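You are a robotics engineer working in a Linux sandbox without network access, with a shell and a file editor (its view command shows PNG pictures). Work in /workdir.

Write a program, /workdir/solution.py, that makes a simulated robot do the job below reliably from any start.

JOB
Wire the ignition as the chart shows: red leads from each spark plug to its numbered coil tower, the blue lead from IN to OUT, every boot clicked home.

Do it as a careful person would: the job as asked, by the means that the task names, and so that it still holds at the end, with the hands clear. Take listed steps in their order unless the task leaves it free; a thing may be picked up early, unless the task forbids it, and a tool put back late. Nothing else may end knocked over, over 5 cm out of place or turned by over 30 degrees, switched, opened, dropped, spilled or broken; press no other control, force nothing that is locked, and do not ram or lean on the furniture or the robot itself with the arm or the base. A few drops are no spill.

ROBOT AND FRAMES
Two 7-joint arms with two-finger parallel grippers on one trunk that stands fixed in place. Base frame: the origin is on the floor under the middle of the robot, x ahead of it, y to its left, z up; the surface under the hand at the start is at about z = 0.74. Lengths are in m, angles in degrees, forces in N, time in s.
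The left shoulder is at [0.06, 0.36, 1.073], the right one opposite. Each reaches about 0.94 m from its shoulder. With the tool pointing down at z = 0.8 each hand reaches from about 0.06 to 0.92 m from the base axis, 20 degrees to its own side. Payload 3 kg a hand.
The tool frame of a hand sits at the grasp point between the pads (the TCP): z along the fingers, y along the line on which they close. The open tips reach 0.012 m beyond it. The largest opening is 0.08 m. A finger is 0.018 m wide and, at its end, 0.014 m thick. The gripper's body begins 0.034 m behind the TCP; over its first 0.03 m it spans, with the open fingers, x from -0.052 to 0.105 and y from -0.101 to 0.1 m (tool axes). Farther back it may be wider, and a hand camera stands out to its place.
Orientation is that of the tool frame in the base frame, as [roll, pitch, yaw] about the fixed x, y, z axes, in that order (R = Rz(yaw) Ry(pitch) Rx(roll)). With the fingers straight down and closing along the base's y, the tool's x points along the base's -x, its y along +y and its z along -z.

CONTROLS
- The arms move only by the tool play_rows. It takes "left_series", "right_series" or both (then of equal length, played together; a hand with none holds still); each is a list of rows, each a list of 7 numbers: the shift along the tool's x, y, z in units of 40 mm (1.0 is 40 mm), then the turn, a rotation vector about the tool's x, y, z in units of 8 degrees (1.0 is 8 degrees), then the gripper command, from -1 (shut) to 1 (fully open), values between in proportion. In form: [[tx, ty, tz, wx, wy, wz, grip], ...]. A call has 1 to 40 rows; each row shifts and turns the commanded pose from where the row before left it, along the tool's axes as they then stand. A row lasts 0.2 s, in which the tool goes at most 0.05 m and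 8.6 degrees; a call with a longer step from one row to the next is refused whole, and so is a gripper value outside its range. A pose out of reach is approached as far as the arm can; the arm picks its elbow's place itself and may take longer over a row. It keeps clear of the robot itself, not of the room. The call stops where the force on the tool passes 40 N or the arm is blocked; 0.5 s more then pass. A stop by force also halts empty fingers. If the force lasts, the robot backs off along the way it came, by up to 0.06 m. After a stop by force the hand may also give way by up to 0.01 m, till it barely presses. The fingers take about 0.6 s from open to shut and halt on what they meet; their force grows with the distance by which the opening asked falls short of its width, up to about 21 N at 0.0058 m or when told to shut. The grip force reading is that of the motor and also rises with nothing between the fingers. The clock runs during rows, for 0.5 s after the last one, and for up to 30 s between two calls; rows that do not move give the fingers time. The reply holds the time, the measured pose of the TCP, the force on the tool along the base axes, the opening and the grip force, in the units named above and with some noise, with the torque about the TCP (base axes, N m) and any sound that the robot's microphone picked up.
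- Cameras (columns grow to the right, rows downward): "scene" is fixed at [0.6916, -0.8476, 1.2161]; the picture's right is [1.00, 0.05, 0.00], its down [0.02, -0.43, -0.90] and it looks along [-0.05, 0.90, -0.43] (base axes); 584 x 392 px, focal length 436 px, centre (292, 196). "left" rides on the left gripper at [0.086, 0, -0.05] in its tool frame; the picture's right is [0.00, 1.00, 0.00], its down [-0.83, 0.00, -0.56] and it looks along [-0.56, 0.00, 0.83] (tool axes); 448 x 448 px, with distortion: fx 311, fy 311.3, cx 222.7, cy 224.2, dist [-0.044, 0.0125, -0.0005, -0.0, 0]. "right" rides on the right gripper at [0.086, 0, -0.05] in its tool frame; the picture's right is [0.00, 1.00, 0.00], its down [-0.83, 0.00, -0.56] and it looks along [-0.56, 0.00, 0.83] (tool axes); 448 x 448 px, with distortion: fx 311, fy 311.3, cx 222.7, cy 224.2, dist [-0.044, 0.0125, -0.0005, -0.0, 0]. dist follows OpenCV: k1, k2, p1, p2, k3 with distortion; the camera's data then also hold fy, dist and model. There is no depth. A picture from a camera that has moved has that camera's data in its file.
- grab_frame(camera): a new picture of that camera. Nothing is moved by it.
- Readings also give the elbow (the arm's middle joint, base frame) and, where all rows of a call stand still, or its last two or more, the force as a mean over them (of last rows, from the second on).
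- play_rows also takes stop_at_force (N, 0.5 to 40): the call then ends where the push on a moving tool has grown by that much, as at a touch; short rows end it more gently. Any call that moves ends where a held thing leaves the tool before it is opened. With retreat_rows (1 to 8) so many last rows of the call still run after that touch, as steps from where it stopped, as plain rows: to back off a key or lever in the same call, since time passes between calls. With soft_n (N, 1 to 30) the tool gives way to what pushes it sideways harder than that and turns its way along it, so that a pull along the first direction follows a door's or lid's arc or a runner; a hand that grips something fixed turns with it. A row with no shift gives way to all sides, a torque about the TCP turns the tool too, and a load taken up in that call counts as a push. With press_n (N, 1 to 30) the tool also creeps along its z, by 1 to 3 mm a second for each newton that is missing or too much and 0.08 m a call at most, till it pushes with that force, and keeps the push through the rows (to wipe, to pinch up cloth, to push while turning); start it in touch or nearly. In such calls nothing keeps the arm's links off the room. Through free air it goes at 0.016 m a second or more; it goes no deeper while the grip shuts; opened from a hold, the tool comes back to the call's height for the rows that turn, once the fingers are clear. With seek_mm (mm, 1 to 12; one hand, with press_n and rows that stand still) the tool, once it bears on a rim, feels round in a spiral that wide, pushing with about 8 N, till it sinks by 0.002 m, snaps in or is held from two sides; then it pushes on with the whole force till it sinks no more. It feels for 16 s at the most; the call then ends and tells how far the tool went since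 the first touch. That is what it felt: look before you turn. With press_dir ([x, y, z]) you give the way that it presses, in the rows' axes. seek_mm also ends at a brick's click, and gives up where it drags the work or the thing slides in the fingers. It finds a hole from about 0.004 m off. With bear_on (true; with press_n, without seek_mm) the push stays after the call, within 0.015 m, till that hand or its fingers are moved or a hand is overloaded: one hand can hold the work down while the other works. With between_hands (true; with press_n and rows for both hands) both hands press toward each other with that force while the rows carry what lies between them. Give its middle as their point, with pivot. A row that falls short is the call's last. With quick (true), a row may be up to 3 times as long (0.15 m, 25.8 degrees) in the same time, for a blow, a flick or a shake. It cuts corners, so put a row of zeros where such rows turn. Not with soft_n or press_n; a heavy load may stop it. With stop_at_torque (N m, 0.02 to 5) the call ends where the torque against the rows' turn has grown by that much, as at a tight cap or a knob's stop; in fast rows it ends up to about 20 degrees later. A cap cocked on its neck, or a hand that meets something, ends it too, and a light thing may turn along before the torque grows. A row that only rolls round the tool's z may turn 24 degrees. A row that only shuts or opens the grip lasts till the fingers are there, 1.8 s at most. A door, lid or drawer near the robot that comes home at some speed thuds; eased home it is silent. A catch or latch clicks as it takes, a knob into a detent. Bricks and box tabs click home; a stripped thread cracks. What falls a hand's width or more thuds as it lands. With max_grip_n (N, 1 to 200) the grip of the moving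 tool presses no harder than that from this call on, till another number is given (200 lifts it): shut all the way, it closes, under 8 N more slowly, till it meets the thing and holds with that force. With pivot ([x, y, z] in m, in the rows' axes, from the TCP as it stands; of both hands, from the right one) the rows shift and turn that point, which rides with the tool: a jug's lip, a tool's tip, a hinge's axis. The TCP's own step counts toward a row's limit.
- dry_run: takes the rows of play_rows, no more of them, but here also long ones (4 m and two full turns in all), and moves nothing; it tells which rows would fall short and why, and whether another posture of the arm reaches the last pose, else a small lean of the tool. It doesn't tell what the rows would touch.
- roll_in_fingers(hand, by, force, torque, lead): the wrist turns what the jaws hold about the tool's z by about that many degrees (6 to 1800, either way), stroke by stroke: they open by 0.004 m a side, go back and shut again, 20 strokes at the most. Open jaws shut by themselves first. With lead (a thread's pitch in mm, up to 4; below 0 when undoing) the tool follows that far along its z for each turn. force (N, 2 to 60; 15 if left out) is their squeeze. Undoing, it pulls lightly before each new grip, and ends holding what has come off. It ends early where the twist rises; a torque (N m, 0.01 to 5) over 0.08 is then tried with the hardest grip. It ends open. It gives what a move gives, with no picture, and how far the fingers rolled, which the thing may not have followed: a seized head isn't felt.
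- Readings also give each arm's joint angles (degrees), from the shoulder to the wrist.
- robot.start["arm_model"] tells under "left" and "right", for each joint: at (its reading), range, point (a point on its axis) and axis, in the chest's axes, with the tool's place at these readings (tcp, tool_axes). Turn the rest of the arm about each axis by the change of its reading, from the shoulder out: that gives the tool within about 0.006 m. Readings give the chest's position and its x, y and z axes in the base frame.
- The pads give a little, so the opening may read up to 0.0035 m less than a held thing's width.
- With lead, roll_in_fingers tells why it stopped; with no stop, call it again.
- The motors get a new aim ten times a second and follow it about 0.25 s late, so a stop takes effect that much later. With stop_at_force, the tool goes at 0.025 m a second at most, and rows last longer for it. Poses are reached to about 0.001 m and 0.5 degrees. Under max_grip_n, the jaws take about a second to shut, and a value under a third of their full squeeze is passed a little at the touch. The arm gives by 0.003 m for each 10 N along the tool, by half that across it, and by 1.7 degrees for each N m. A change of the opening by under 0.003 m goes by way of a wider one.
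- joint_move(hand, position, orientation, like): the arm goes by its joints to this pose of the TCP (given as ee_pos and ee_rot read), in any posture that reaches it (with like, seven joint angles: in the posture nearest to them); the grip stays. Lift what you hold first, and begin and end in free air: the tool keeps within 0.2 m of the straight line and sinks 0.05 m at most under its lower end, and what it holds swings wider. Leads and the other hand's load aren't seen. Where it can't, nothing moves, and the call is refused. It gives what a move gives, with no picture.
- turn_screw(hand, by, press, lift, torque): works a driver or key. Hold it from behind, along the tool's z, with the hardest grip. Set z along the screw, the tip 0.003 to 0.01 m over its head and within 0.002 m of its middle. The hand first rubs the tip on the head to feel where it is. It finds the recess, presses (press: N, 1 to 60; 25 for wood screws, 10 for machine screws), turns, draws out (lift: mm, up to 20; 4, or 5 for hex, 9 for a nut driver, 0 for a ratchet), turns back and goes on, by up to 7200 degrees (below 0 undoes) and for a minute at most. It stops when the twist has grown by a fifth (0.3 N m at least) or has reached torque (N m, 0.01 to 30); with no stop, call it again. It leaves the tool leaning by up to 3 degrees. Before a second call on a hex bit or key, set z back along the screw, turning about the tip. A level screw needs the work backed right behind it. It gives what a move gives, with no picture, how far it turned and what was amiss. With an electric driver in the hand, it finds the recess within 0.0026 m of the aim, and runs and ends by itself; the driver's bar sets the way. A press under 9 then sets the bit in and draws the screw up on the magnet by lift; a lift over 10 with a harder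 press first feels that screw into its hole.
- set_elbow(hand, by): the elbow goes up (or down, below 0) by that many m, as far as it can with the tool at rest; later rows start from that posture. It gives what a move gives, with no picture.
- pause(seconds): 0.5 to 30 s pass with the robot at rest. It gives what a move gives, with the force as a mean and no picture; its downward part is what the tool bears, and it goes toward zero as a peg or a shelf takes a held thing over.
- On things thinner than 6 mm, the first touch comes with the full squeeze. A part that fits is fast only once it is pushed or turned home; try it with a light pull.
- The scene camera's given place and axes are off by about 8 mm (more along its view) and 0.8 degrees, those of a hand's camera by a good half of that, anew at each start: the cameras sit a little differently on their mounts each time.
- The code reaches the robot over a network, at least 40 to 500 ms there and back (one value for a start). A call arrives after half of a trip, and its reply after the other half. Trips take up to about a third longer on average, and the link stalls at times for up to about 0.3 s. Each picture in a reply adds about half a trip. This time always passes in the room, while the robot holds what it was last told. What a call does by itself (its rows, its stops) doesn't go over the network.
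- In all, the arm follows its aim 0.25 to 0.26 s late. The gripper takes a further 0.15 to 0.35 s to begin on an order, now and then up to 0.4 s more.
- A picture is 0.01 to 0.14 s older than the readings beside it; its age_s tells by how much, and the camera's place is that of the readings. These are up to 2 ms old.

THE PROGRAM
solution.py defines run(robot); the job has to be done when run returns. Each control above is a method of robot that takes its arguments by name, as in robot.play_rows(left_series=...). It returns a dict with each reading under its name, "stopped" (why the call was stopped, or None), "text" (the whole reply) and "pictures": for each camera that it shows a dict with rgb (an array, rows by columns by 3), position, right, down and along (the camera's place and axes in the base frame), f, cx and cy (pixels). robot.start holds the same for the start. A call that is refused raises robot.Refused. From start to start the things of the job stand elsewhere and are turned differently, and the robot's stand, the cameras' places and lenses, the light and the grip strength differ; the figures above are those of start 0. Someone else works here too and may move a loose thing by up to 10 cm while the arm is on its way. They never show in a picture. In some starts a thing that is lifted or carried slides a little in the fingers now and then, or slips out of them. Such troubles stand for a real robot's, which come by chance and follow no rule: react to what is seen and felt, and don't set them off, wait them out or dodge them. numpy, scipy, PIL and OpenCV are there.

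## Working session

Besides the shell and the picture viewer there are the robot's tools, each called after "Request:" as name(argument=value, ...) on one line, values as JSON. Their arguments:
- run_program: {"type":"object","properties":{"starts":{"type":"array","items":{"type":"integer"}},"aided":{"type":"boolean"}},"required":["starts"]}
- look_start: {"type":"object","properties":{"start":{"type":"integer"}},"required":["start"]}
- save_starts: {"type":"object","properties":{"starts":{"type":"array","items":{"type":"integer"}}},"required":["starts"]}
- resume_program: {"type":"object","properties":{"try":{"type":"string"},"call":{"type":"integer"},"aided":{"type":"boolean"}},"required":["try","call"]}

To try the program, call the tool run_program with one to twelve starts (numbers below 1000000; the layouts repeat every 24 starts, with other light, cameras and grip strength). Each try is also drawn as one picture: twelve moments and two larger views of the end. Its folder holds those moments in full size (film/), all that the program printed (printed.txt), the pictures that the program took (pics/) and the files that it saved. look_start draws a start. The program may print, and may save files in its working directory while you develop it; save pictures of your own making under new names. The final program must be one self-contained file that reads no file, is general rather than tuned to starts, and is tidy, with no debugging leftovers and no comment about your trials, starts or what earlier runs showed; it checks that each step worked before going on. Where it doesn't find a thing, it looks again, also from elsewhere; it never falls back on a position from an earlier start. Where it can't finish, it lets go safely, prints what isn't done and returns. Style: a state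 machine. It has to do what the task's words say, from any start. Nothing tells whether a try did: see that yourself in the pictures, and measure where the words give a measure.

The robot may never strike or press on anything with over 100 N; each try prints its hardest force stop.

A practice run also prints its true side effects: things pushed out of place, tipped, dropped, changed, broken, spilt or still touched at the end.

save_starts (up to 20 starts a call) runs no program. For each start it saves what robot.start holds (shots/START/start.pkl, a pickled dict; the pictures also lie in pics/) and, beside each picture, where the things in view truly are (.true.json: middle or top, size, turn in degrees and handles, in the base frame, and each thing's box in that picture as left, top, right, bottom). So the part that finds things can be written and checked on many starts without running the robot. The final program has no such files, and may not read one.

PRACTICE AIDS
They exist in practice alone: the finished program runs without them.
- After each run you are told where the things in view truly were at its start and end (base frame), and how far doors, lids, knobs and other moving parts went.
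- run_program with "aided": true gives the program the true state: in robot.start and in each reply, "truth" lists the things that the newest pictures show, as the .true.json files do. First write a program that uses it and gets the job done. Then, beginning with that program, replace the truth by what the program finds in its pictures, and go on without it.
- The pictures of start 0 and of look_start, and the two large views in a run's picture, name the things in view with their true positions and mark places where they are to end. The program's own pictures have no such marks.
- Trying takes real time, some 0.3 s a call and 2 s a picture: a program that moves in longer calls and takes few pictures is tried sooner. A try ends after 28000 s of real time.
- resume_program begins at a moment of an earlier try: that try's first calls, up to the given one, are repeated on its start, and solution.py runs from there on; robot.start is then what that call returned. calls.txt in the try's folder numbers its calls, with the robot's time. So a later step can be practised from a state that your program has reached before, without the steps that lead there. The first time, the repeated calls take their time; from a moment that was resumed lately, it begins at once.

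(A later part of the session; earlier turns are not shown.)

```bash
cd /workdir && cat src/e_plan.py
```

```text
# ----------------------------------------------------------------------------- choosing the next move
# Things are modelled as rows of balls: [x, y, z, radius].

SHOULDER = np.array([0.06, 0.36, 1.073])
WORK_Y = (TABLE_Y[0] + 0.09, TABLE_Y[1] - 0.09)
CARRY_Z, DRAG_Z = TABLE_Z + 0.11, TABLE_Z + 0.045
HAND_BOXES = np.array([[[-0.020, -0.101, -0.050], [0.020, 0.101, -0.034]],
                       [[-0.030, -0.103, -0.100], [0.030, 0.103, -0.050]],
                       [[-0.054, -0.018, -0.087], [-0.030, 0.018, -0.049]],
                       [[0.072, -0.020, -0.085], [0.104, 0.020, -0.047]],
                       [[-0.085, -0.085, -0.250], [0.085, 0.085, -0.125]]])


def hand_for(post):
    return "left" if post in PLUGS else "right"


def reach_cost(hand, poses):
    """0 for poses well within the arm's reach, infinite beyond it or beyond the wrist's turn."""
    down = axes_of(poses)[..., 2]
    outward = poses[..., :3] - 0.207 * down - SHOULDER * [1, SIDE[hand], 1]
    radial = unit(outward - down * (outward * down).sum(-1, keepdims=True))
    stretch = np.linalg.norm(outward - 0.088 * radial, axis=-1)
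    twist = SIDE[hand] * (poses[..., 3] - yaw_of(outward))
    within = (stretch < 0.703) & (twist > -198) & (twist < 110)
    return np.where(within, ramp(stretch, 0.675, 0.703) + 0.5 * ramp(twist, 95, 110), np.inf)


def balls(points, radii):
    return np.column_stack([points, np.broadcast_to(radii, len(points))])


def boot_balls(boot):
    stations = np.linspace(-0.021, 0.018, 8)
    return balls(boot.middle + np.outer(stations, boot.axis), np.interp(stations, *BOOT_PROFILE))


def board_balls(board):
    section = [(0.0, z) for z in np.linspace(TABLE_Z, BLOCK_TOP_Z, 11)] + [(x, BLOCK_TOP_Z) for x in (0.02, 0.04, 0.06)]
    walls = [(x, y, z) for x, z in section for y in np.linspace(*PLATE_Y, 66)]
    posts = [(-x, y, POST_Z) for y in POST_Y for x in (0.003, 0.012, 0.020, 0.028)]
    return np.vstack([balls(board.to_base(walls), 0.0),
                      balls(board.to_base(posts), np.tile([0.011, 0.007, 0.006, 0.004], len(POST_Y)))])


def clearances(poses, opening, things):
    """For each pose, the least distance to the things from the jaws and from the rest of the hand."""
    half = opening / 2
    fingers = [[[-0.0095, -half - 0.014, -0.008], [0.0095, half + 0.014, 0.012]],
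               [[-0.011, -half - 0.026, -0.034], [0.011, half + 0.026, -0.012]]]
    low, high = np.moveaxis(np.concatenate([fingers, HAND_BOXES]), 1, 0)
    things = things[cKDTree(poses[:, :2]).query(things[:, :2])[0] < 0.15]
    local = (things[:, :3] - poses[:, None, :3]) @ axes_of(poses)
    outside = np.abs(local[:, :, None] - (low + high) / 2) - (high - low) / 2
    distance = np.linalg.norm(np.maximum(outside, 0), axis=-1) + np.minimum(outside.max(axis=-1), 0)
    least = (distance - things[:, 3:]).min(axis=1, initial=1.0)
    return least[:, 0], least[:, 1:].min(axis=1)


def lowest_tcp(tilt):
    """The height of the TCP when the fingertips touch the table."""
    return TABLE_Z + 0.012 * np.cos(np.radians(tilt)) + 0.0095 * abs(np.sin(np.radians(tilt)))


@dataclass
class Move:
    """Take hold of a boot or a cable, then plug it onto a post or lay it down at a goal."""
    hand: str
    pose: np.ndarray
    opening: float
    cost: float
    lead: Lead
    boot: Boot = None
    post: int = None
    goal: np.ndarray = None
    height: float = CARRY_Z

    def route(self):
        return [pose_at([*pose[:2], max(self.height, pose[2])], *pose[3:]) for pose in (self.pose, self.goal)]


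def cheapest(moves):
    return min((move for move in moves if move and np.isfinite(move.cost)), key=lambda move: move.cost, default=None)


class Planner:
    """Picks the next move from one survey of the table."""

    def __init__(self, board, leads, setbacks):
        self.board, self.leads, self.setbacks = board, leads, setbacks
        seated = [boot_balls(end) for lead in leads for end in lead.ends if end.post is not None]
        self.solid = np.vstack([board_balls(board), *seated])

    def clutter(self, but=None):
        """All cables and loose boots, but for one lead or boot."""
        leads = [lead for lead in self.leads if lead is not but]
        return np.vstack([np.zeros((1, 4))] + [balls(lead.path, CABLE_RADIUS[lead.colour]) for lead in leads]
                         + [boot_balls(end) for lead in leads for end in lead.loose if end is not but])

    def grasp_cost(self, hand, pose, opening, clutter):
        cost = reach_cost(hand, pose)
        if np.isinf(cost):
            return np.inf
        descent = shifted(pose, np.outer([0.0, 0.02, 0.045], UP))
        solid = np.min(clearances(descent, opening, self.solid))
        jaws, rest = np.min(clearances(descent, opening, clutter), axis=1)
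        if solid < 0.004 or jaws < -0.001 or rest < -0.014:
            return np.inf
        failed = sum(np.linalg.norm(pose[:3] - point) < 0.012 for point in self.setbacks)
        return float(cost + 0.7 * ramp(solid, 0.012, 0.004) + 2 * ramp(jaws, 0.005, -0.001)
                     + 1.5 * ramp(rest, 0.004, -0.014) + (np.inf if failed > 1 else failed))

    def boot_grasps(self, lead, boot):
        """The ways to take a boot from above, with the camera over its cable or over its mouth."""
        if boot.score < 0.55 or abs(boot.pitch) > 25:
            return []
        clutter = self.clutter(but=boot)
        own = cKDTree(lead.path_from(boot)[:4]).query(clutter[:, :3])[0] < 1e-6
        moves = []
        for hand, turn, lean in product(HANDS, (-360, -180, 0, 180, 360), (-12, 0, 8, 13, 18, 23)):
            tilt = -lean if turn % 360 else lean
            options = []
            for along, opening in product((0.0, -0.005, 0.007), (0.036, 0.028, 0.023)):
                point = boot.middle + along * boot.axis
                pose = pose_at([*point[:2], max(point[2] + 0.006, lowest_tcp(tilt) + 0.001)], boot.yaw + turn, tilt)
                cost = 60 * abs(along) + 40 * (0.036 - opening) + 0.02 * abs(lean - 12)
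                options.append(Move(hand, pose, opening, cost + self.grasp_cost(hand, pose, opening, clutter[~own]),
                                    lead, boot))
            moves.append(cheapest(options))
        return [move for move in moves if move]

    def cable_grasps(self, lead, index):
        near = lead.path[max(index - 5, 0):index + 6]
        point, way = lead.path[index], unit(lead.path[index + 1] - lead.path[index - 1])
        if abs(way[2]) > 0.45 or self.board.to_local(point)[0] < TABLE_FRONT + 0.005:
            return []
        clutter = self.clutter()
        clutter = clutter[cKDTree(near).query(clutter[:, :3])[0] > 1e-6]
        moves = []
        for hand, turn in product(HANDS, (-360, -180, 0, 180, 360)):
            options = []
            for tilt in (0, -14, 14):
                pose = pose_at([*point[:2], max(point[2] + 0.002, lowest_tcp(tilt))], yaw_of(way) + turn, tilt)
                cost = 0.04 * abs(tilt) + 0.002 * abs(pose[3]) + self.grasp_cost(hand, pose, 0.02, clutter)
                options.append(Move(hand, pose, 0.02, cost, lead))
            moves.append(cheapest(options))
        return [move for move in moves if move]

    def wound_yaw(self, lead, boot, posts):
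        """The boot's heading, counted in full turns such that turning it back leaves no loop in the lead."""
        partner = lead.partner(boot)
        first = wrap(partner.yaw - self.board.yaw)
        own = first + lead.turning(partner) + (-180 if posts[boot] > posts[partner] else 180)
        if partner.post is None:
            own -= 360 * round((own + first) / 720)
        return own + self.board.yaw

    def plug_move(self, grasps, posts):
        moves = []
        for grasp in grasps:
            boot, post = grasp.boot, posts[grasp.boot]
            facing = np.cos(np.radians(grasp.pose[3] - boot.yaw))
            yaw = self.board.yaw - (facing < 0) * 180 * SIDE[grasp.hand]
            lean = facing * grasp.pose[4] - boot.pitch
            if grasp.hand == hand_for(post) and 6 < lean < 27:
                goal = pose_at(self.board.before_post(post, HOME - 0.008), yaw, facing * lean)
                looped = abs(self.wound_yaw(grasp.lead, boot, posts) + yaw - grasp.pose[3] - self.board.yaw) > 180
                cost = grasp.cost + 2 * reach_cost(grasp.hand, goal) + 2 * looped + 0.6 * (facing < 0)
                moves.append(replace(grasp, post=post, goal=goal, cost=cost))
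        return cheapest(moves)

    def crowding(self, lead, middles, yaws):
        """How hard it would be to pick up boots of this lead that lie so."""
        def nearest(things, offsets):
            tree = cKDTree(things[:, :2])
            return np.min([tree.query((middles + a * heading(yaws) + b * heading(yaws + 90))[:, :2])[0]
                           for a, b in offsets], axis=0)

        x, y, _ = self.board.to_local(middles).T
        edge = np.min([x - TABLE_FRONT, y - TABLE_Y[0], TABLE_Y[1] - y], axis=0)
        others = self.clutter(but=lead)
        return (2.5 * ramp(nearest(others, [(0, 0)]), 0.055, 0.025)
                + 0.7 * ramp(nearest(others, [(-0.04, 0)]), 0.03, 0.01)
                + 4 * ramp(nearest(self.solid, [(0, b) for b in (-0.1, -0.05, 0, 0.05, 0.1)] + [(0.03, 0)]), 0.055, 0.015)
                + 1.5 * ramp(edge, 0.07, 0.035) + 20 * ramp(edge, 0.035, 0.0) + 20 * ramp(x, -0.02, 0.02))

    def strain(self, colour, partner_post, middles, yaws):
        """How badly boots that lie so would wait while the lead's other end is on its post."""
        length = CABLE_LENGTH[colour]
        side = -1 if partner_post in (*PLUGS, IN) else 1
        x, y, _ = self.board.to_local(middles).T
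        ahead, aside = x + 0.06 + 0.4 * length, side * (y - POST_Y[partner_post]) - 0.17 * length
        bearing, span = np.degrees(np.arctan2(aside, ahead)), np.hypot(ahead, aside) / length
        askew = np.abs(wrap(side * (yaws - self.board.yaw) - bearing + 10))
        return (3 * ramp(aside, 0.0, -0.1) + 1.5 * ramp(span, 0.42, 0.0) + ramp(span, 0.55, 0.85)
                + 2 * ramp(askew, 15, 150))

    def route_cost(self, move):
        start, end = move.route()
        poses = np.vstack([np.linspace(start, end, 12), move.goal])
        if np.min(clearances(poses, 0.02, self.solid)) < 0.004:
            return np.inf
        brushing = np.min(clearances(poses, 0.02, self.clutter(but=move.lead)))
        return 2 * ramp(brushing, 0.002, -0.012) + 0.5 * reach_cost(move.hand, poses).max()

    def best_route(self, moves):
        moves = sorted((move for move in moves if np.isfinite(move.cost)), key=lambda move: move.cost)[:80]
        return cheapest(replace(move, cost=move.cost + self.route_cost(move)) for move in moves)

    def pickup_cost(self, post, middles):
        """Whether the hand that serves the post gets to boots that lie there."""
        return np.minimum(reach_cost(hand_for(post), pose_at(middles + [0.03, 0, 0])), 4.0)

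    def lay_move(self, grasps, posts):
        """Carry a boot to where the hand that serves its post can take it."""
        x, y, yaws = (grid.ravel() for grid in np.meshgrid(
            TABLE_FRONT + np.array([0.04, 0.055, 0.07, 0.09, 0.115, 0.14, 0.17]),
            np.arange(*WORK_Y, 0.02), np.arange(-90, 91, 15) + self.board.yaw))
        spots = self.board.to_base(np.column_stack([x, y, np.full(len(x), TABLE_Z + BOOT_RADIUS)]))
        moves = []
        if grasps:
            lead, boot = grasps[0].lead, grasps[0].boot
            partner = lead.partner(boot)
            worth = (self.crowding(lead, spots, yaws) + self.strain(lead.colour, posts[partner], spots, yaws)
                     + self.pickup_cost(posts[boot], spots) + np.linalg.norm(spots - boot.middle, axis=1))
            if partner.post is not None:
                tails = spots - (BOOT_HALF + 0.03) * heading(yaws)
                worth[self.taut(partner, tails, CABLE_LENGTH[lead.colour] - 0.03)] = np.inf
        for grasp, loop in product(grasps, (-360, 0, 360)):
            turn = yaws - self.wound_yaw(lead, boot, posts) + loop
            tilt = grasp.pose[4] - np.cos(np.radians(grasp.pose[3] - boot.yaw)) * boot.pitch
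            goals = pose_at(spots, grasp.pose[3] + turn, np.clip(tilt, -25, 23))
            goals[:, 2] = lowest_tcp(goals[0, 4]) + 0.002
            costs = grasp.cost + worth + reach_cost(grasp.hand, goals) + 2.5 * (loop != 0)
            moves += [replace(grasp, goal=goals[k], cost=costs[k]) for k in np.argsort(costs)[:6]]
        return self.best_route(moves)

    @staticmethod
    def taut(seated, points, length):
        """Whether so much cable from a seated boot would pull on it when led to these points."""
        return np.linalg.norm(points - (seated.tail - 0.03 * seated.axis), axis=-1) > 0.93 * (length - 0.03)

    @staticmethod
    def trailed(boot, start, goals, length):
        """Where a boot ends when its cable is dragged from start to the goals: places, yaws, how far it is shoved."""
        chord = np.linalg.norm((boot.middle - start)[:2])
        places, shoved = np.tile(boot.middle, (len(goals), 1)), np.zeros(len(goals))
        for fingers in np.linspace(start, goals, 14)[1:]:
            away = (places - fingers) * [1, 1, 0]
            span = np.linalg.norm(away, axis=1)
            kept = np.clip(span, 0.85 * chord, max(chord, 0.85 * (length + BOOT_HALF)))
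            places, shoved = fingers + unit(away) * kept[:, None], shoved + np.maximum(kept - span, 0)
        memory = np.exp(-np.linalg.norm((places - boot.middle)[:, :2], axis=1) / 0.05)
        return places, yaw_of(away) + memory * wrap(boot.yaw - yaw_of(boot.middle - start)), shoved

    def drag_move(self, lead, boot, posts):
        """Drag a lead by its cable so that a boot that can't be taken comes into the open."""
        x, y = (grid.ravel() for grid in np.meshgrid(np.arange(-0.3, 0.16, 0.025), np.arange(-0.3, 0.31, 0.025)))
        moves = []
        for index in range(3, len(lead.path) - 3, 2):
            start = lead.path[index]
            goals = np.column_stack([start[0] + x, start[1] + y, np.full(len(x), TABLE_Z + 0.017)])
            depth, aside, _ = self.board.to_local(goals).T
            worth = 2 * np.hypot(x, y) + ramp(depth, TABLE_FRONT + 0.03, TABLE_FRONT - 0.02)
            worth[(depth < TABLE_FRONT - 0.02) | (depth > -0.08) | (aside < WORK_Y[0]) | (aside > WORK_Y[1])] = np.inf
            for end, steps in zip(lead.ends, (index, len(lead.path) - 1 - index)):
                length = steps * TRACE_STEP
                if end.post is not None:
                    worth[self.taut(end, goals, length)] = np.inf
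                    continue
                places, yaws, shoved = self.trailed(end, start, goals, length)
                worth += (1.0 if end is boot else 0.6) * self.crowding(lead, places, yaws) + 15 * shoved
                if end is boot:
                    moved = np.linalg.norm((places - boot.middle)[:, :2], axis=1)
                    worth += 3 * length + 4 * ramp(moved, 0.05, 0.02) + 0.15 * self.pickup_cost(posts[boot], places)
                    turn = wrap(yaw_of(places - goals) - yaw_of(boot.middle - start))
            for grasp in self.cable_grasps(lead, index) if np.isfinite(worth.min()) else []:
                poses = pose_at(goals, grasp.pose[3] + turn, grasp.pose[4])
                costs = grasp.cost + worth + reach_cost(grasp.hand, poses)
                moves += [replace(grasp, goal=poses[k], cost=costs[k] + 10 * (height - DRAG_Z), height=height)
                          for k in np.argsort(costs)[:3] for height in (DRAG_Z, CARRY_Z)]
        return self.best_route(moves)

    def lies_under(self, lead, other):
        distance, nearest = cKDTree(other.path[:, :2]).query(lead.path[:, :2])
        crossing = distance < 0.006
        return crossing.any() and np.mean(other.path[nearest[crossing], 2] - lead.path[crossing, 2]) > 0

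    def burying(self, pair, lead):
        """How much of a loose lead would lie under the one that joins this pair of posts."""
        points = np.vstack([[end.middle for end in lead.ends], lead.path[len(lead.path) // 2]])
        x, y, _ = self.board.to_local(points).T
        beside = np.maximum(y - POST_Y[pair[0]], POST_Y[pair[1]] - y)
        return float((ramp(beside, 0.08, 0.0) * ramp(x, -0.27, -0.2)).sum())

    def assignment(self, focus):
        """The lead to work on and the post for each of its ends."""
        mate = {a: b for pair in self.board.pairs() for a, b in (pair, pair[::-1])}
        taken = {end.post for lead in self.leads for end in lead.ends}
        for lead in self.leads:
            if len(lead.loose) == 1:
                seated = lead.partner(lead.loose[0])
                return lead, {seated: seated.post, lead.loose[0]: mate[seated.post]}
        waiting = [lead for lead in self.leads if lead.loose]
        options = []
        for lead, pair in product(waiting, self.board.pairs()):
            if taken & set(pair) or (pair[0] == IN) != (lead.colour == "blue"):
                continue
            cost = sum(1.5 * self.lies_under(lead, other) + self.burying(pair, other)
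                       for other in waiting if other is not lead)
            cost += abs(self.board.to_local(lead.path)[:, 1].mean() - POST_Y[list(pair)].mean())
            if focus and focus[0] == pair and cKDTree(lead.path).query(focus[1])[0] < 0.05:
                cost -= 5
            options.append((cost, lead, pair))
        if not options:
            return None, None
        _, lead, pair = min(options, key=lambda option: option[0])
        return lead, dict(zip(lead.ends if lead.turning(lead.ends[0]) > 0 else lead.ends[::-1], pair))

    def next_move(self, lead, posts, laid_out):
        """Plug a boot in if the lead lies well for it, else bring the lead into a better position."""
        grasps = {boot: self.boot_grasps(lead, boot) for boot in lead.loose}
        plugs = {boot: self.plug_move(grasps[boot], posts) for boot in lead.loose}
        strains = {boot: float(self.strain(lead.colour, posts[lead.partner(boot)], boot.middle, boot.yaw))
                   for boot in lead.loose}
        for boot in lead.loose:
            move = None if grasps[boot] else self.drag_move(lead, boot, posts)
            if move:
                return move
        waiting = min(lead.loose, key=strains.get)
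        if len(lead.loose) == 1 and plugs[waiting]:
            return plugs[waiting]
        if all(plugs.values()) and (laid_out or strains[waiting] < 1.5):
            return plugs[lead.partner(waiting)]
        for boot in sorted(lead.loose, key=lambda end: (bool(plugs[end]), -strains[end])):
            move = self.lay_move(grasps[boot], posts) or self.drag_move(lead, boot, posts)
            if move:
                return move
        return None
```

```bash
cd /workdir && cat src/g_job.py src/dev.py
```

```text
# ----------------------------------------------------------------------------- the job

CLEAR_Z = TABLE_Z + 0.15
HOVER = 0.06
STAND_OFF = HOME + 0.028  # the mouth is then clear of the post's tip
MOST_MOVES = 60


class State(Enum):
    FIND_BOARD = auto()
    SURVEY = auto()
    PLAN = auto()
    APPROACH = auto()
    GRASP = auto()
    LAY_DOWN = auto()
    CARRY = auto()
    INSERT = auto()
    PUSH = auto()
    PUSH_FROM_BEHIND = auto()
    LET_GO = auto()
    FINISH = auto()
    DONE = auto()


class Job:
    """One method for each state; each returns the next state."""

    def __init__(self, robot):
        self.rig = Rig(robot)
        self.board = None
        self.leads = []
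        self.filled, self.clicked = set(), set()
        self.setbacks = []  # places where a grasp failed
        self.focus = None  # the pair of posts in work, and where its lead was last held
        self.laid_out = False
        self.moves_made = 0
        self.move = None
        self.held = None  # the boot between the fingers, in the tool's frame

    def park(self, *hands):
        for hand in hands:
            self.rig.opening[hand] = 0.08
        self.rig.move_both({hand: [pose_at([0.47, 0.46 * SIDE[hand], 1.02])] for hand in hands})

    def look_at(self, hand, target, distance, yaw, tilt):
        self.rig.move(hand, pose_looking_at(target, distance, yaw * SIDE[hand], tilt), rest=2)
        return self.rig.look(hand)

    def find_board(self):
        MARK('board')
        views, rows = [], {}
        for hand, other, posts in (("right", "left", TOWERS), ("left", "right", PLUGS)):
            self.park(other)
            for x, y in product((0.83, 0.73), (0.12, 0.22, 0.0)):
                views.append(self.look_at(hand, np.array([x, y * SIDE[hand], BLOCK_TOP_Z]), 0.26, 0, 0))
                rows[hand] = find_row(views[-1], posts)
                if rows[hand]:
                    break
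            else:
                return State.FINISH
            middle = np.mean([numeral.point for numeral in rows[hand]], axis=0) - [0.012, 0, 0]
            views += [self.look_at(hand, middle, *angle) for angle in ((0.23, -40, 12), (0.21, 0, 30), (0.23, 35, 14))]
        board = board_from_rows(rows["left"], rows["right"])
        if not (board and calibrate(board, list(self.rig.cameras.values()), views)):
            return State.FINISH
        self.board = board
        MARK('calibrated', dict(board=(board.x, board.y, board.yaw, board.tower_of), **{h: c.correction for h, c in self.rig.cameras.items()}))
        return State.SURVEY

    def survey(self):
        MARK('survey', sorted(self.filled))
        rig = self.rig
        stations = [{hand: pose_looking_at(self.board.to_base([-0.155, y - 0.48 * (hand == "right"), TABLE_Z]),
                                           0.38, self.board.yaw, tilt) for hand in HANDS}
                    for y, tilt in ((0.17, -22), (0.05, 4), (-0.07, -22), (-0.19, 4))]
        if rig.tcp("left")[1] + rig.tcp("right")[1] < 0:
            stations.reverse()
        shots = []
        for station in stations:
            rig.opening = dict.fromkeys(HANDS, 0.08)
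            rig.move_both({hand: [pose] for hand, pose in station.items()}, rest=2)
            shots += [Colours(rig.look(hand), self.board) for hand in HANDS]
        self.leads = [lead for colour in LEAD_COUNT for lead in find_leads(self.board, shots, colour, self.filled)]
        MARK('leads', LEADS(self.leads))
        return State.PLAN

    def plan(self):
        if len(self.filled) == len(POST_Y) or self.moves_made >= MOST_MOVES:
            return State.FINISH
        self.moves_made += 1
        planner = Planner(self.board, self.leads, self.setbacks)
        lead, posts = planner.assignment(self.focus)
        if not lead:
            return State.FINISH
        pair = tuple(sorted(posts.values()))
        self.laid_out &= bool(self.focus) and self.focus[0] == pair
        self.move = planner.next_move(lead, posts, self.laid_out)
        MARK('move', MOVE(self.move))
        if not self.move:
            return State.FINISH
        self.focus = (pair, self.move.pose[:3])
        return State.APPROACH

    def approach(self):
        """Hover over the grasp and see that the thing is still there."""
        rig, move = self.rig, self.move
        self.park(*set(HANDS) - {move.hand})
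        rig.opening[move.hand] = move.opening
        hover = shifted(move.pose, HOVER * UP)
        if not rig.move(move.hand, pose_at([*hover[:2], max(CLEAR_Z, hover[2])], *hover[3:]), hover, rest=2):
            return self.setback("no way there")
        MARK('hover')
        shot = Colours(rig.look(move.hand), self.board)
        if move.boot:
            boot = search_boot([shot], move.boot, [0.002, 0.002, 0.0, 5.0, 0.0], 6)
            shift, turn, seen = boot.middle - move.boot.middle, wrap(boot.yaw - move.boot.yaw), boot.score > 0.45
            move.boot = boot
        else:
            (shift, seen), turn = cable_shift(shot, move.lead, move.pose), 0.0
        SAY('  hover', np.round(shift * 1e3, 1), round(turn), seen, move.boot and round(move.boot.score, 2))
        if not seen or np.linalg.norm(shift) > 0.008 or abs(turn) > 15:
            return self.setback("not where it was")
        move.pose = move.pose + pose_at(shift, turn)
        return State.GRASP

    def setback(self, reason):
        print(f"{self.move.hand} hand, {self.move.lead.colour} lead: {reason}; looking again")
        self.setbacks.append(self.move.pose[:3])
        return State.LET_GO

    def holding(self):
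        gap = self.rig.gap(self.move.hand)
        return 0.0145 < gap < 0.02 if self.move.boot else 0.0015 < gap < 0.01

    def grasp(self):
        rig, move = self.rig, self.move
        rig.move(move.hand, shifted(move.pose, 0.03 * UP), move.pose, step=0.005, rest=1, stop_at_force=6)
        SAY('  down', np.round((rig.pose(move.hand) - move.pose) * [1e3, 1e3, 1e3, 1, 1, 1], 1), rig.force(move.hand))
        if rig.tcp(move.hand)[2] > move.pose[2] + 0.0035:
            return self.setback("something is in the fingers' way")
        rig.set_opening(move.hand, 0.0)
        SAY('  gap', rig.gap(move.hand), rig.reading[move.hand + '_grasp_force'], rig.force(move.hand))
        if not self.holding():
            return self.setback("missed")
        self.setbacks.clear()
        if move.post is None:
            return State.LAY_DOWN
        axes = rig.tool_axes(move.hand)
        self.held = Boot(move.boot.colour, (move.boot.middle - rig.tcp(move.hand)) @ axes * [1, 0, 1],
                         unit(move.boot.axis @ axes * [1, 0, 1]))
        HELD(self, 'shut')
        return State.CARRY

    def lay_down(self):
        rig, move = self.rig, self.move
        rig.move(move.hand, *move.route(), shifted(move.goal, 0.025 * UP), step=0.025)
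        if not self.holding():
            return self.setback("it slipped out")
        here = rig.aim[move.hand]
        rig.move(move.hand, pose_at([*here[:2], move.goal[2]], *here[3:]), step=0.005, stop_at_force=4)
        self.focus, self.laid_out = (self.focus[0], rig.tcp(move.hand)), self.laid_out or bool(move.boot)
        return State.LET_GO

    def facing_post(self, distance):
        """The pose that holds the boot in line with its post, so far from the board."""
        facing = -np.sign(self.held.axis[0])
        pose = pose_at(np.zeros(3), self.move.goal[3], facing * self.held.pitch)
        return shifted(pose, self.board.before_post(self.move.post, distance) - axes_of(pose) @ self.held.middle)

    def distance_left(self):
        """How far the held boot is from home."""
        return (self.facing_post(HOME)[:3] - self.rig.tcp(self.move.hand)) @ heading(self.board.yaw)

    def carry(self):
        rig, move = self.rig, self.move
        move.goal = self.facing_post(STAND_OFF + 0.02)
        arrived = rig.move(move.hand, *move.route(), step=0.025)
        HELD(self, 'carried')
        if not self.holding():
            return self.setback("it slipped out")
        return State.INSERT

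    def insert(self):
        rig, move = self.rig, self.move
        rig.move(move.hand, self.facing_post(STAND_OFF + 0.005), self.facing_post(STAND_OFF), step=0.015, rest=2)
        HELD(self, 'pre')
        if not self.holding():
            return self.setback("it slipped out")
        SAY('  pre', np.round((rig.pose(move.hand) - rig.aim[move.hand]) * [1e3, 1e3, 1e3, 1, 1, 1], 1))
        rig.sounds.clear()
        rig.move(move.hand, self.facing_post(HOME), step=0.0015, stop_at_force=6)
        SAY('  in', round(self.distance_left() * 1e3, 1), rig.force(move.hand))
        if self.distance_left() > 0.009:
            HELD(self, 'rim')
            rig.move(move.hand, self.facing_post(STAND_OFF), step=0.005)
            move.pose = rig.aim[move.hand]
            move.goal = pose_at([*self.facing_post(0.16)[:2], TABLE_Z + 0.017], *move.pose[3:])
            print('rim')
            return State.LAY_DOWN
        self.filled.add(move.post)
        return State.PUSH

    def push(self):
        rig, move = self.rig, self.move
        rig.move(move.hand, self.facing_post(HOME - 0.010), step=0.001, stop_at_force=24)
        SAY('  push', round(self.distance_left() * 1e3, 1), rig.force(move.hand), rig.sounds)
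        rig.move(move.hand, rig.pose(move.hand), step=0.004)
        HELD(self, 'pushed')
        if "snap" in rig.sounds:
            self.clicked.add(move.post)
            return State.LET_GO
        return State.PUSH_FROM_BEHIND

    def push_from_behind(self):
        rig, move = self.rig, self.move
        rig.set_opening(move.hand, 0.024)
        behind = pose_at(self.board.before_post(move.post, HOME + 0.030) + 0.002 * UP, *rig.aim[move.hand][3:5])
        rig.move(move.hand, behind, step=0.01)
        rig.set_opening(move.hand, 0.0)
        SAY('  behind', rig.gap(move.hand), rig.force(move.hand))
        rig.move(move.hand, shifted(behind, 0.014 * heading(self.board.yaw)), step=0.001, stop_at_force=26)
        SAY('  push2', np.round((rig.tcp(move.hand) - behind[:3]) * 1e3, 1), rig.gap(move.hand), rig.force(move.hand), rig.sounds)
        rig.move(move.hand, rig.pose(move.hand), step=0.004)
        if "snap" in rig.sounds:
            self.clicked.add(move.post)
        return State.LET_GO

    def let_go(self):
        rig, hand = self.rig, self.move.hand
        if rig.opening[hand] == 0.0:
            rig.set_opening(hand, max(rig.gap(hand) + 0.011, 0.02))
        here = rig.aim[hand]
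        rig.move(hand, pose_at([*here[:2], max(CLEAR_Z, here[2])], *here[3:]), step=0.03)
        return State.SURVEY

    def finish(self):
        self.park(*HANDS)
        print('filled', sorted(self.filled), 'clicked', sorted(self.clicked), 'moves', self.moves_made)
        return State.DONE


def run(robot):
    job, state = Job(robot), State.FIND_BOARD
    while state is not State.DONE:
        state = getattr(job, state.name.lower())()


import pickle as _pk, time as _tm
class _Rec:
    def __init__(s, robot):
        s._r = robot; s.start = robot.start; s.Refused = robot.Refused; s.log = []; s.truth = None
        s._add('start', {}, robot.start)
    def _add(s, name, k, rep):
        d = {a: b for a, b in rep.items() if a not in ('pictures', 'text')}
        d['pictures'] = {c: dict(p, rgb=cv2.imencode('.jpg', np.ascontiguousarray(p['rgb'][..., ::-1]), [cv2.IMWRITE_JPEG_QUALITY, 96, cv2.IMWRITE_JPEG_SAMPLING_FACTOR, cv2.IMWRITE_JPEG_SAMPLING_FACTOR_444])[1].tobytes()) for c, p in rep.get('pictures', {}).items()}
        d['extra'] = [l for l in rep.get('text', '').split('\n') if not l.startswith(('left_', 'right_', 'chest', 't:', 'left joints', 'right joints', 'taken'))]
        if rep.get('truth') is not None: s.truth = rep['truth']
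        s.log.append((name, k, d))
    def mark(s, tag, data=None):
        s.log.append(('mark', tag, data))
    def __getattr__(s, name):
        f = getattr(s._r, name)
        def g(**k):
            rep = f(**k); s._add(name, k, rep); return rep
        return g
_run = run
def run(robot):
    global REC
    REC = r = _Rec(robot); t = _tm.time()
    try: _run(r)
    finally:
        _pk.dump(r.log, open('log.pkl', 'wb'))
        print('real', round(_tm.time() - t), 'cpu', round(_tm.process_time()))
def MARK(tag, data=None):
    REC.mark(tag, data)
def SAY(*a): print(*a)
def BOOT(b): return (b.colour, b.middle, b.axis, b.score, b.post)
def LEADS(leads):
    print('S%d t=%.0f ' % (sum(e[1] == 'survey' for e in REC.log if e[0] == 'mark') - 1, [e for e in REC.log if e[0] != 'mark' and 't' in e[2]][-1][2]['t']) + ' '.join('%s[%s]c%.0f/m%.0f' % (l.colour[0], ','.join('P%d' % e.post if e.post is not None else '%.2f' % e.score for e in l.ends), l.cost, l.margin) for l in leads))
    return [([BOOT(e) for e in l.ends], l.path, l.cost, l.margin) for l in leads]
def MOVE(m):
    if m is None: print('NO MOVE'); return None
    f = lambda p: '(%.3f %.3f %.3f y%.0f t%.0f)' % tuple(p[:5])
    kind = 'PLUG%d' % m.post if m.post is not None else 'lay' if m.boot else 'drag'
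    print('> %s %s %s %s op%.0f c%.1f -> %s' % (m.hand, m.lead.colour, kind, f(m.pose), m.opening * 1e3, m.cost, f(m.goal)))
    return dict(hand=m.hand, pose=m.pose.copy(), goal=m.goal.copy(), kind=kind)
def HELD(job, tag):
    MARK('held', (tag, BOOT(job.held)))
    rig, hand = job.rig, job.move.hand
    rig.picture(hand)
    T = [t for t in REC.truth or [] if 'boot' in t['name']]
    if T:
        t = min(T, key=lambda t: np.linalg.norm(rig.tcp(hand) - t['centre'])); R = rig.tool_axes(hand)
        print('   ', tag, 'true-held', np.round((t['centre'] - rig.tcp(hand) - R @ job.held.middle) * 1e3, 1), round(t['tilt'] - 90 - np.degrees(np.arcsin((R @ job.held.axis)[2]))))
MOST_MOVES = 28
```

```bash
cd /workdir && cat off.py vs.py t_plan.py t_leads.py src/x_settle.py; cat vl.py | head -30; du -sh runs/*
```

```text
"""offline helpers"""
import pickle,glob,sys,time,types
src=''.join(open(f).read() for f in sorted(glob.glob('/workdir/src/[a-w]_*.py')))
open('/workdir/v/sol.py','w').write(src); sys.path.insert(0,'/workdir/v')
import sol
from sol import *
from vl import mont
np.set_printoptions(precision=4,suppress=True,linewidth=200)
def dec(p): return dict(p,rgb=cv2.imdecode(np.frombuffer(p['rgb'],np.uint8),1)[...,::-1])
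class Log:
    def __init__(s,run):
        s.L=pickle.load(open((run if '/' in run else '/workdir/runs/'+run)+'/log.pkl','rb')); s.cams={}; s.groups=[]; r=None; s.board=None
        cur=None
        for i,(name,k,d) in enumerate(s.L):
            if name=='mark':
                cur=types.SimpleNamespace(tag=k,data=d,shots=[],truth={},i=i,t=r['t'],call=sum(1 for e in s.L[1:i] if e[0]!='mark')); s.groups.append(cur)
                if k=='calibrated':
                    s.board=Board(*d['board'])
                    for h in HANDS: s.cams[h].correct(d[h])
                continue
            if 'left_ee_pos' in d: r=d
            for h in HANDS:
                if h in d['pictures']:
                    R=Rotation.from_euler('xyz',r[h+'_ee_rot'],degrees=True).as_matrix()
                    if h not in s.cams: s.cams[h]=Camera(dec(d['pictures'][h]),R)
                    if cur: cur.shots.append((h,d['pictures'][h],np.array(r[h+'_ee_pos']),R,r[h+'_finger_gap']))
            if cur and d.get('truth') and d['pictures']:
                for t in d['truth']:
                    if 'boot' in t['name']:
                        for k2 in [k2 for k2 in cur.truth if np.linalg.norm(np.subtract(k2,t['centre']))<0.004]: del cur.truth[k2]
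                        cur.truth[tuple(t['centre'])]=t
    def views(s,g): return [View(s.cams[h],dec(p)['rgb'],t,R,gap) for h,p,t,R,gap in g.shots]
    def tagged(s,tag): return [g for g in s.groups if g.tag==tag]
def cal7(run):
    L=Log(run); vl=L.views(L.tagged('calleft')[0]); vr=L.views(L.tagged('calright')[0])
    b=board_from_rows(find_row(vl[0],PLUGS),find_row(vr[0],TOWERS))
    L.calviews=vl+vr+L.views(L.tagged('survey')[0])
    ok=calibrate(b,[L.cams[h] for h in HANDS],L.calviews); L.board=b
    return L,ok
def load7(run):
    L=Log(run); x,y,yaw,t,c=pickle.load(open(run+'/cal.pkl','rb')); L.board=Board(x,y,yaw,t)
    for h,k in zip(HANDS,c): L.cams[h].correct(k)
    return L
def mosaic(V,board,leads=(),s=1e-3,label=''):
    o=np.array([0.85,board.y+0.36,0.745]); grid=(o,-heading(90)*s,-heading(0)*s,(int(1.2/s),int(0.42/s)))
    T=0;W=1e-9
    for v in V:
        j,i=np.meshgrid(np.arange(grid[3][0]),np.arange(grid[3][1])); d=np.hypot(o[0]-i*s-v.eye[0],o[1]-j*s-v.eye[1])
        w=(v.on_plane(v.camera.free_of_fingers(v.gap).astype(np.float32),*grid)>0.99)*np.exp(-d/0.02)*1e9
        T=T+v.on_plane(v.rgb,*grid)*w[...,None]; W=W+w[...,None]
    im=np.ascontiguousarray((T/W).astype(np.uint8))
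    px=lambda P:np.round(np.stack([(o[1]-P[...,1])/s,(o[0]-P[...,0])/s],-1)).astype(np.int32)
    for k,l in enumerate(leads):
        c=[(0,255,0),(0,255,255),(255,255,0),(255,0,255),(255,255,255)][k%5]
        cv2.polylines(im,[px(l.path)],False,c,1)
        for e in l.ends: cv2.arrowedLine(im,tuple(map(int,px(e.tail))),tuple(map(int,px(e.middle+e.axis*0.024))),c if e.score else (255,128,0),1,tipLength=0.25)
    cv2.putText(im,label,(5,im.shape[0]-8),0,0.6,(255,255,0),2)
    return im
def err(boot,truth):
    if not truth: return ''
    t=min(truth.values(),key=lambda t:np.linalg.norm(boot.middle-t['centre']))
    return '%s %.0f %.0f'%(np.round((boot.middle-t['centre'])*1e3,1),wrap(boot.yaw-t['yaw']-90),boot.pitch-(t['tilt']-90))
def fmt(p): return '(%.3f %.3f %.3f y%.0f t%.0f)'%tuple(p[:5])
def descr(m):
    if m is None: return 'None'
    return '%s %s %s %s op%.0f c%.1f -> %s h%.2f'%(m.hand,m.lead.colour,'PLUG%d'%m.post if m.post is not None else 'lay' if m.boot else 'drag',fmt(m.pose),m.opening*1e3,m.cost,fmt(m.goal),m.height)
def draw_move(im,board,pose,goal,hand,s=1e-3):
    o=np.array([0.85,board.y+0.36]); px=lambda P:(int((o[1]-P[1])/s),int((o[0]-P[0])/s))
    c=(0,0,0) if hand=='left' else (120,0,160)
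    cv2.arrowedLine(im,px(pose),px(goal),c,1,tipLength=0.05)
    for p in (pose,goal):
        a=heading(p[3]+90)*0.02; cv2.line(im,px(p[:3]-a),px(p[:3]+a),c,2); cv2.line(im,px(p),px(p[:3]-heading(p[3])*0.02),c,2)
def calls(L,a,b,hand,joints=False):
    for i,(n,k,d) in enumerate(L.L[a:b],a):
        if n!='mark' and hand+'_ee_pos' in d: print('#%d'%sum(e[0]!='mark' for e in L.L[1:i+1]),n[:5],len(k.get(hand+'_series',[])),d['t'],d[hand+'_ee_pos'],d[hand+'_ft_force'],d[hand+'_finger_gap'],np.round(d[hand+'_joint angles']) if joints else '',(d['stopped'] or '')[:70],d.get('heard') or '',[e[:130] for e in d['extra'] if e and not e.startswith(('stopped','heard'))] or '')
"""vs.py run first last: survey mosaics with moves"""
from off import *
def leads_of(data):
    return [Lead(tuple(Boot(*e) for e in ends),p,c,m) for ends,p,c,m in data]
def surveys(L):
    out=[]
    for g in L.groups:
        if g.tag=='survey': out.append(types.SimpleNamespace(g=g,leads=[],move=None))
        elif g.tag=='leads': out[-1].leads=leads_of(g.data)
        elif g.tag=='move' and out[-1].move is None: out[-1].move=g.data
    return out
if __name__=='__main__':
    L=Log(sys.argv[1]); S=surveys(L); ims=[]
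    a,b=(int(sys.argv[2]),int(sys.argv[3])) if len(sys.argv)>2 else (0,99)
    sc=0.002 if min(b,len(S))-a>3 else 0.0014
    for i,s in list(enumerate(S))[a:b+1]:
        im=mosaic(L.views(s.g),L.board,s.leads,s=sc,label='%d %s'%(i,s.move['kind'] if s.move else ''))
        if s.move: draw_move(im,L.board,s.move['pose'],s.move['goal'],s.move['hand'],s=sc)
        ims.append(im)
    mont(ims,2,'v/a.png')
from off import *
import os
ims=[]
for run in sorted(glob.glob('runs/007*')):
    L=load7(run); g=L.tagged('survey')[0]; V=L.views(g)
    if not os.path.exists(run+'/leads.pkl'):
        shots=[Colours(v,L.board) for v in V]
        pickle.dump([l for c in ('red','blue') for l in find_leads(L.board,shots,c,[])],open(run+'/leads.pkl','wb'))
    leads=pickle.load(open(run+'/leads.pkl','rb'))
    P=Planner(L.board,leads,[]); im=mosaic(V,L.board,leads)
    lead,posts=P.assignment(None); print(run,leads.index(lead),posts.values())
    for lead in leads:
        t=time.time(); pair=(8,9) if lead.colour=='blue' else (1,6)
        posts=dict(zip(lead.ends if lead.turning(lead.ends[0]) > 0 else lead.ends[::-1], pair))
        m=P.next_move(lead,posts,False); print('  ',descr(m),'%.1fs'%(time.time()-t),[int(P.lies_under(lead,o)) for o in leads])
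        if m: draw_move(im,L.board,m.pose,m.goal,m.hand)
    ims.append(im)
mont(ims,1,'v/a.png')
from off import *
ims=[]
for run in sorted(glob.glob('runs/007*')):
    L=load7(run); g=L.tagged('survey')[0]; V=L.views(g); t=time.time()
    shots=[Colours(v,L.board) for v in V]; t1=time.time()
    leads=[l for c in ('red','blue') for l in find_leads(L.board,shots,c,[])]
    print(run,t1-t,time.time()-t1)
    for l in leads:
        print('  ',l.colour,'len %.3f cost %.1f margin %.1f zmax %.3f'%(np.linalg.norm(np.diff(l.path,axis=0),axis=1).sum(),l.cost,l.margin,l.path[:,2].max()),*['| %.2f %s'%(e.score,err(e,g.truth)) for e in l.ends])
    ims.append(mosaic(V,L.board,leads))
mont(ims,1,'v/a.png')

def run(robot):
    rig = Rig(robot)
    def e(h): return np.round((rig.tcp(h) - goal[:3]) * 1e3, 1)
    def jm(h, pose):
        az = yaw_of(pose[:3] - SHOULDER * [1, SIDE[h], 1]); t = rig.reading['t']
        rig.note(robot.joint_move(hand=h, position=pose[:3].tolist(), orientation=Rotation.from_matrix(axes_of(pose)).as_euler('xyz', degrees=True).tolist(), like=[-SIDE[h] * az, 20, 0, 110, 0, 45, SIDE[h] * (pose[3] - az)]))
        rig.aim[h] = pose
        print('jm', round(rig.reading['t'] - t, 1), np.round(rig.reading[h + '_joint angles']), np.round((rig.pose(h) - pose) * [1e3, 1e3, 1e3, 1, 1, 1], 1))
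    jm('left', pose_at([0.47, 0.46, 1.02]))
    h = 'right'
    for k, (y, tilt) in enumerate(((-0.09, 23), (0.005, 23), (-0.09, 13), (-0.13, 13), (0.005, 23), (-0.09, 23))):
        jm(h, pose_at([0.62, -0.1, 0.91], (-40, 200, 90)[k % 3], tilt))
        goal = pose_at([0.75, y, 0.82], 0, tilt)
        rig.move(h, shifted(goal, [-0.02, 0, 0.05]), step=0.025)
        rig.move(h, shifted(goal, [-0.005, 0, 0]), goal, step=0.015, rest=2); out = [e(h)]
        for i in range(3):
            if k < 3: rig.wait(0.5)
            else: rig.move(h, goal, rest=1)
            out.append(e(h))
        print(*out)
        out = []
        for i in range(3):
            goal = shifted(goal, [0.007, 0, 0]); rig.move(h, goal, step=0.0015, stop_at_force=6); out.append(e(h))
        print('   fwd', *out)
import pickle,sys,numpy as np,cv2
def mont(ims,cols,out,labels=None):
    ims=[np.ascontiguousarray(i) for i in ims]
    if labels:
        for i,l in zip(ims,labels): cv2.putText(i,str(l),(5,i.shape[0]-8),0,0.6,(255,255,0),2)
    while len(ims)%cols: ims.append(np.zeros_like(ims[0]))
    cv2.imwrite(out,np.vstack([np.hstack(ims[i:i+cols]) for i in range(0,len(ims),cols)])[...,::-1])
if __name__=='__main__':
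    L=pickle.load(open(sys.argv[1]+'/log.pkl','rb'))
    ims=[];lab=[]
    for tag,r in L:
        if r.get('pictures') and tag!='start' and (len(sys.argv)<3 or any(tag.startswith(a) for a in sys.argv[2:])):
            for c,p in r['pictures'].items():
                im=p['rgb']
                if c=='scene': im=cv2.resize(im,(448,300)); im=np.vstack([im,np.zeros((148,448,3),np.uint8)])
                else: im=im[::-1,::-1]
                ims.append(im);lab.append(tag)
    mont(ims,4,'v/a.png',lab)
31M	runs/003_start1
22M	runs/004_start1
21M	runs/005_start1
11M	runs/006_start1
13M	runs/007_start0
13M	runs/007_start15
13M	runs/007_start4
13M	runs/007_start8
54M	runs/008_start0
101M	runs/008_start15
105M	runs/008_start4
28M	runs/008_start8
6.8M	runs/009_start0
```

View /workdir/start0/pics/000_scene.png

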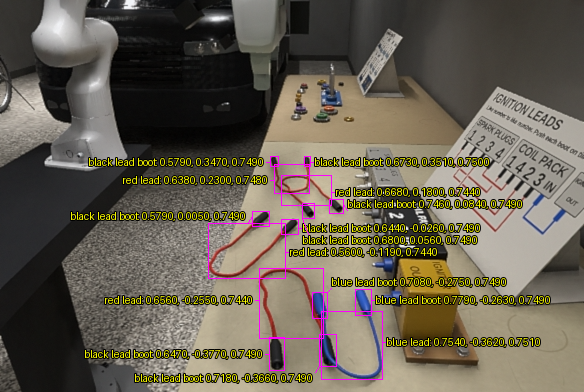

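```bash
cd /workdir && python vs.py 008_start15 0 15 && cp v/a.png v/b.png && python vs.py 008_start4 0 15 && cat runs/008_start15/printed.txt | grep -v '^   ' | grep -E '^(S|>|[a-z])' | cut -c1-130 | head -70
```

```text
S0 t=47 r[0.96,0.94]c14/m9 r[0.99,0.91]c15/m9 r[0.98,0.94]c15/m9 r[0.67,0.00]c24/m0 b[0.97,0.95]c12/m8
> right blue drag (0.694 -0.407 0.752 y9 t0) op20 c0.6 -> (0.594 -0.407 0.757 y-15 t0)
S1 t=90 r[0.99,0.93]c14/m9 r[0.98,0.95]c14/m9 r[0.93,0.90]c14/m9 r[0.65,0.00]c26/m1 b[1.02,0.96]c11/m9
> right blue PLUG8 (0.690 -0.307 0.755 y22 t13) op36 c0.0 -> (0.796 -0.225 0.795 y0 t13)
S2 t=144 r[0.96,0.94]c14/m9 r[0.96,0.91]c14/m9 r[0.97,0.94]c17/m9 r[0.67,0.00]c24/m0 b[P8,1.00]c10/m9
> right blue PLUG9 (0.730 -0.351 0.755 y-36 t13) op36 c0.0 -> (0.796 -0.310 0.795 y0 t13)
S3 t=196 r[0.99,0.94]c14/m9 r[0.96,0.95]c14/m10 r[0.96,0.95]c14/m10 r[0.69,0.00]c24/m0 b[P8,P9]c9/m99
> left red lay (0.664 -0.024 0.755 y-105 t-13) op36 c0.7 -> (0.695 -0.095 0.756 y-210 t-13)
S4 t=245 r[0.92,0.88]c12/m9 r[0.91,0.89]c14/m9 r[0.96,0.95]c14/m9 r[0.68,0.00]c24/m0 b[P8,P9]c10/m99
> left red PLUG3 (0.604 0.048 0.755 y50 t18) op36 c0.1 -> (0.796 0.025 0.795 y0 t18)
S5 t=297 r[P3,0.92]c11/m9 r[0.85,0.84]c12/m9 r[0.97,0.95]c13/m9 r[0.67,0.00]c23/m0 b[P8,P9]c10/m99
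> right red PLUG5 (0.762 -0.112 0.756 y-9 t23) op36 c0.5 -> (0.796 -0.090 0.795 y0 t23)
S6 t=347 r[P3,P5]c11/m8 r[0.88,0.86]c12/m8 r[0.96,0.94]c14/m9 r[0.69,0.00]c23/m0 b[P8,P9]c10/m99
> left red drag (0.568 -0.134 0.756 y-97 t0) op20 c2.4 -> (0.618 0.166 0.757 y-105 t0)
S7 t=390 r[0.97,0.95]c13/m9 r[P3,P5]c15/m13 r[0.98,0.00]c23/m2 r[0.69,0.00]c24/m0 b[P8,P9]c10/m99
> left red drag (0.541 0.101 0.752 y36 t0) op20 c1.9 -> (0.666 0.101 0.757 y2 t0)
S8 t=429 r[P3,P5]c11/m13 r[1.01,0.98]c13/m10 r[0.98,0.95]c14/m9 r[0.67,0.00]c24/m0 b[P8,P9]c10/m99
> left red lay (0.616 0.098 0.755 y-179 t13) op36 c0.3 -> (0.615 -0.155 0.756 y-90 t13)
S9 t=478 r[P3,P5]c12/m20 r[0.94,0.61]c13/m9 r[0.97,0.94]c14/m9 r[0.67,0.00]c24/m0 b[P8,P9]c10/m99
> left red PLUG2 (0.532 -0.083 0.755 y-165 t13) op36 c0.0 -> (0.796 0.085 0.795 y0 t13)
left hand, red lead: no way there; looking again
S10 t=510 r[P3,P5]c13/m21 r[0.98,0.96]c14/m9 r[0.94,0.61]c14/m9 r[0.66,0.00]c24/m0 b[P8,P9]c10/m99
> left red PLUG2 (0.532 -0.083 0.755 y-165 t13) op36 c1.0 -> (0.796 0.085 0.795 y0 t13)
left hand, red lead: something is in the fingers' way; looking again
S11 t=547 r[P3,P5]c12/m17 r[0.95,0.61]c13/m9 r[0.97,0.95]c14/m9 r[0.64,0.48]c22/m1 b[P8,P9]c10/m99
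> right red drag (0.578 -0.071 0.752 y9 t0) op20 c0.5 -> (0.603 0.104 0.757 y74 t0)
S12 t=590 r[1.01,0.93]c13/m8 r[0.98,0.96]c13/m8 r[P3,P5]c14/m23 r[0.68,0.00]c24/m0 b[P8,P9]c10/m99
> right red PLUG7 (0.563 0.044 0.755 y55 t-13) op36 c0.6 -> (0.796 -0.180 0.795 y180 t-13)
S13 t=647 r[P3,P5]c12/m39 r[0.98,0.96]c14/m9 r[P7,0.97]c17/m9 r[0.66,0.00]c24/m0 b[P8,P9]c10/m99
> left red PLUG2 (0.582 -0.068 0.755 y-104 t-8) op23 c2.6 -> (0.796 0.085 0.795 y-180 t-8)
left hand, red lead: no way there; looking again
S14 t=674 r[P3,P5]c13/m38 r[0.97,0.96]c14/m9 r[P7,0.96]c17/m9 r[0.68,0.00]c23/m0 b[P8,P9]c10/m99
> left red PLUG2 (0.582 -0.068 0.756 y-104 t-23) op23 c3.7 -> (0.796 0.085 0.795 y-180 t-23)
left hand, red lead: no way there; looking again
S15 t=701 r[P3,P5]c12/m35 r[0.96,0.95]c14/m9 r[P7,0.95]c16/m9 r[0.68,0.00]c23/m0 b[P8,P9]c10/m99
> right red drag (0.574 -0.110 0.752 y80 t0) op20 c0.4 -> (0.624 -0.160 0.757 y122 t0)
S16 t=744 r[P3,P5]c14/m99 r[0.97,0.95]c14/m9 r[P7,0.93]c17/m8 r[0.67,0.00]c24/m0 b[P8,P9]c10/m99
> left red PLUG2 (0.643 -0.052 0.772 y64 t13) op23 c2.9 -> (0.796 0.085 0.795 y0 t11)
left hand, red lead: no way there; looking again
S17 t=769 r[P3,P5]c14/m39 r[0.97,0.95]c14/m10 r[P7,0.92]c16/m9 r[0.68,0.00]c24/m0 b[P8,P9]c10/m99
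> left red PLUG2 (0.642 -0.052 0.772 y64 t18) op23 c4.1 -> (0.796 0.085 0.795 y0 t17)
left hand, red lead: no way there; looking again
S18 t=795 r[P3,P5]c14/m99 r[0.97,0.95]c14/m9 r[P7,0.93]c16/m9 r[0.66,0.54]c21/m5 b[P8,P9]c10/m99
> right red drag (0.620 -0.102 0.762 y72 t0) op20 c0.4 -> (0.570 -0.152 0.757 y55 t0)
S19 t=836 r[P3,P5]c13/m38 r[0.98,0.95]c14/m9 r[P7,0.95]c17/m9 r[0.66,0.00]c24/m0 b[P8,P9]c9/m99
> left red PLUG2 (0.590 -0.074 0.756 y-93 t-23) op23 c3.1 -> (0.796 0.085 0.795 y-180 t-23)
left hand, red lead: no way there; looking again
S20 t=861 r[P3,P5]c12/m99 r[0.95,0.94]c14/m9 r[P7,0.94]c17/m9 r[0.68,0.47]c22/m2 b[P8,P9]c10/m99
> left red PLUG2 (0.590 -0.074 0.755 y-93 t-13) op23 c4.2 -> (0.796 0.085 0.795 y-180 t-13)
left hand, red lead: no way there; looking again
S21 t=890 r[P3,P5]c13/m37 r[0.98,0.96]c13/m9 r[P7,0.95]c17/m9 r[0.67,0.00]c24/m0 b[P8,P9]c10/m99
> right red drag (0.588 -0.117 0.752 y87 t0) op20 c0.4 -> (0.613 -0.167 0.757 y107 t0)
S22 t=933 r[P3,P5]c11/m38 r[0.97,0.94]c14/m10 r[P7,0.91]c17/m9 r[0.68,0.00]c25/m0 b[P8,P9]c10/m99
> left red PLUG2 (0.605 -0.090 0.755 y-100 t-13) op36 c0.6 -> (0.796 0.085 0.795 y-180 t-13)
left hand, red lead: no way there; looking again
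S23 t=960 r[P3,P5]c11/m36 r[0.97,0.95]c14/m10 r[P7,0.91]c17/m9 r[0.66,0.00]c23/m0 b[P8,P9]c10/m99
> left red PLUG2 (0.605 -0.088 0.755 y-99 t-13) op36 c1.6 -> (0.796 0.085 0.795 y-180 t-13)
left hand, red lead: no way there; looking again
S24 t=987 r[P3,P5]c11/m40 r[0.97,0.95]c14/m10 r[P7,0.91]c17/m9 r[0.67,0.00]c23/m0 b[P8,P9]c10/m99
> right red drag (0.597 -0.136 0.752 y82 t0) op20 c0.4 -> (0.597 -0.186 0.757 y88 t0)
S25 t=1028 r[P3,P5]c12/m32 r[0.95,0.94]c14/m9 r[P7,0.98]c17/m9 r[0.67,0.00]c24/m0 b[P8,P9]c10/m99
> left red PLUG2 (0.594 -0.083 0.755 y-96 t-13) op36 c0.9 -> (0.796 0.085 0.795 y-180 t-13)
left hand, red lead: no way there; looking again
S26 t=1053 r[P3,P5]c12/m38 r[0.97,0.96]c14/m9 r[P7,0.96]c16/m9 r[0.68,0.00]c23/m0 b[P8,P9]c10/m99
> left red PLUG2 (0.595 -0.082 0.755 y-96 t-13) op36 c1.9 -> (0.796 0.085 0.795 y-180 t-13)
left hand, red lead: no way there; looking again
S27 t=1081 r[P3,P5]c11/m39 r[0.97,0.96]c14/m9 r[P7,0.99]c18/m9 r[0.68,0.00]c24/m0 b[P8,P9]c10/m99
> right red drag (0.591 -0.130 0.752 y88 t0) op20 c0.4 -> (0.616 -0.180 0.757 y109 t0)
S28 t=1123 r[P3,P5]c12/m37 r[0.98,0.96]c14/m9 r[P7,0.91]c16/m9 r[0.69,0.00]c24/m0 b[P8,P9]c10/m99
filled [3, 5, 7, 8, 9] clicked [3, 5, 7, 8, 9] moves 28
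```

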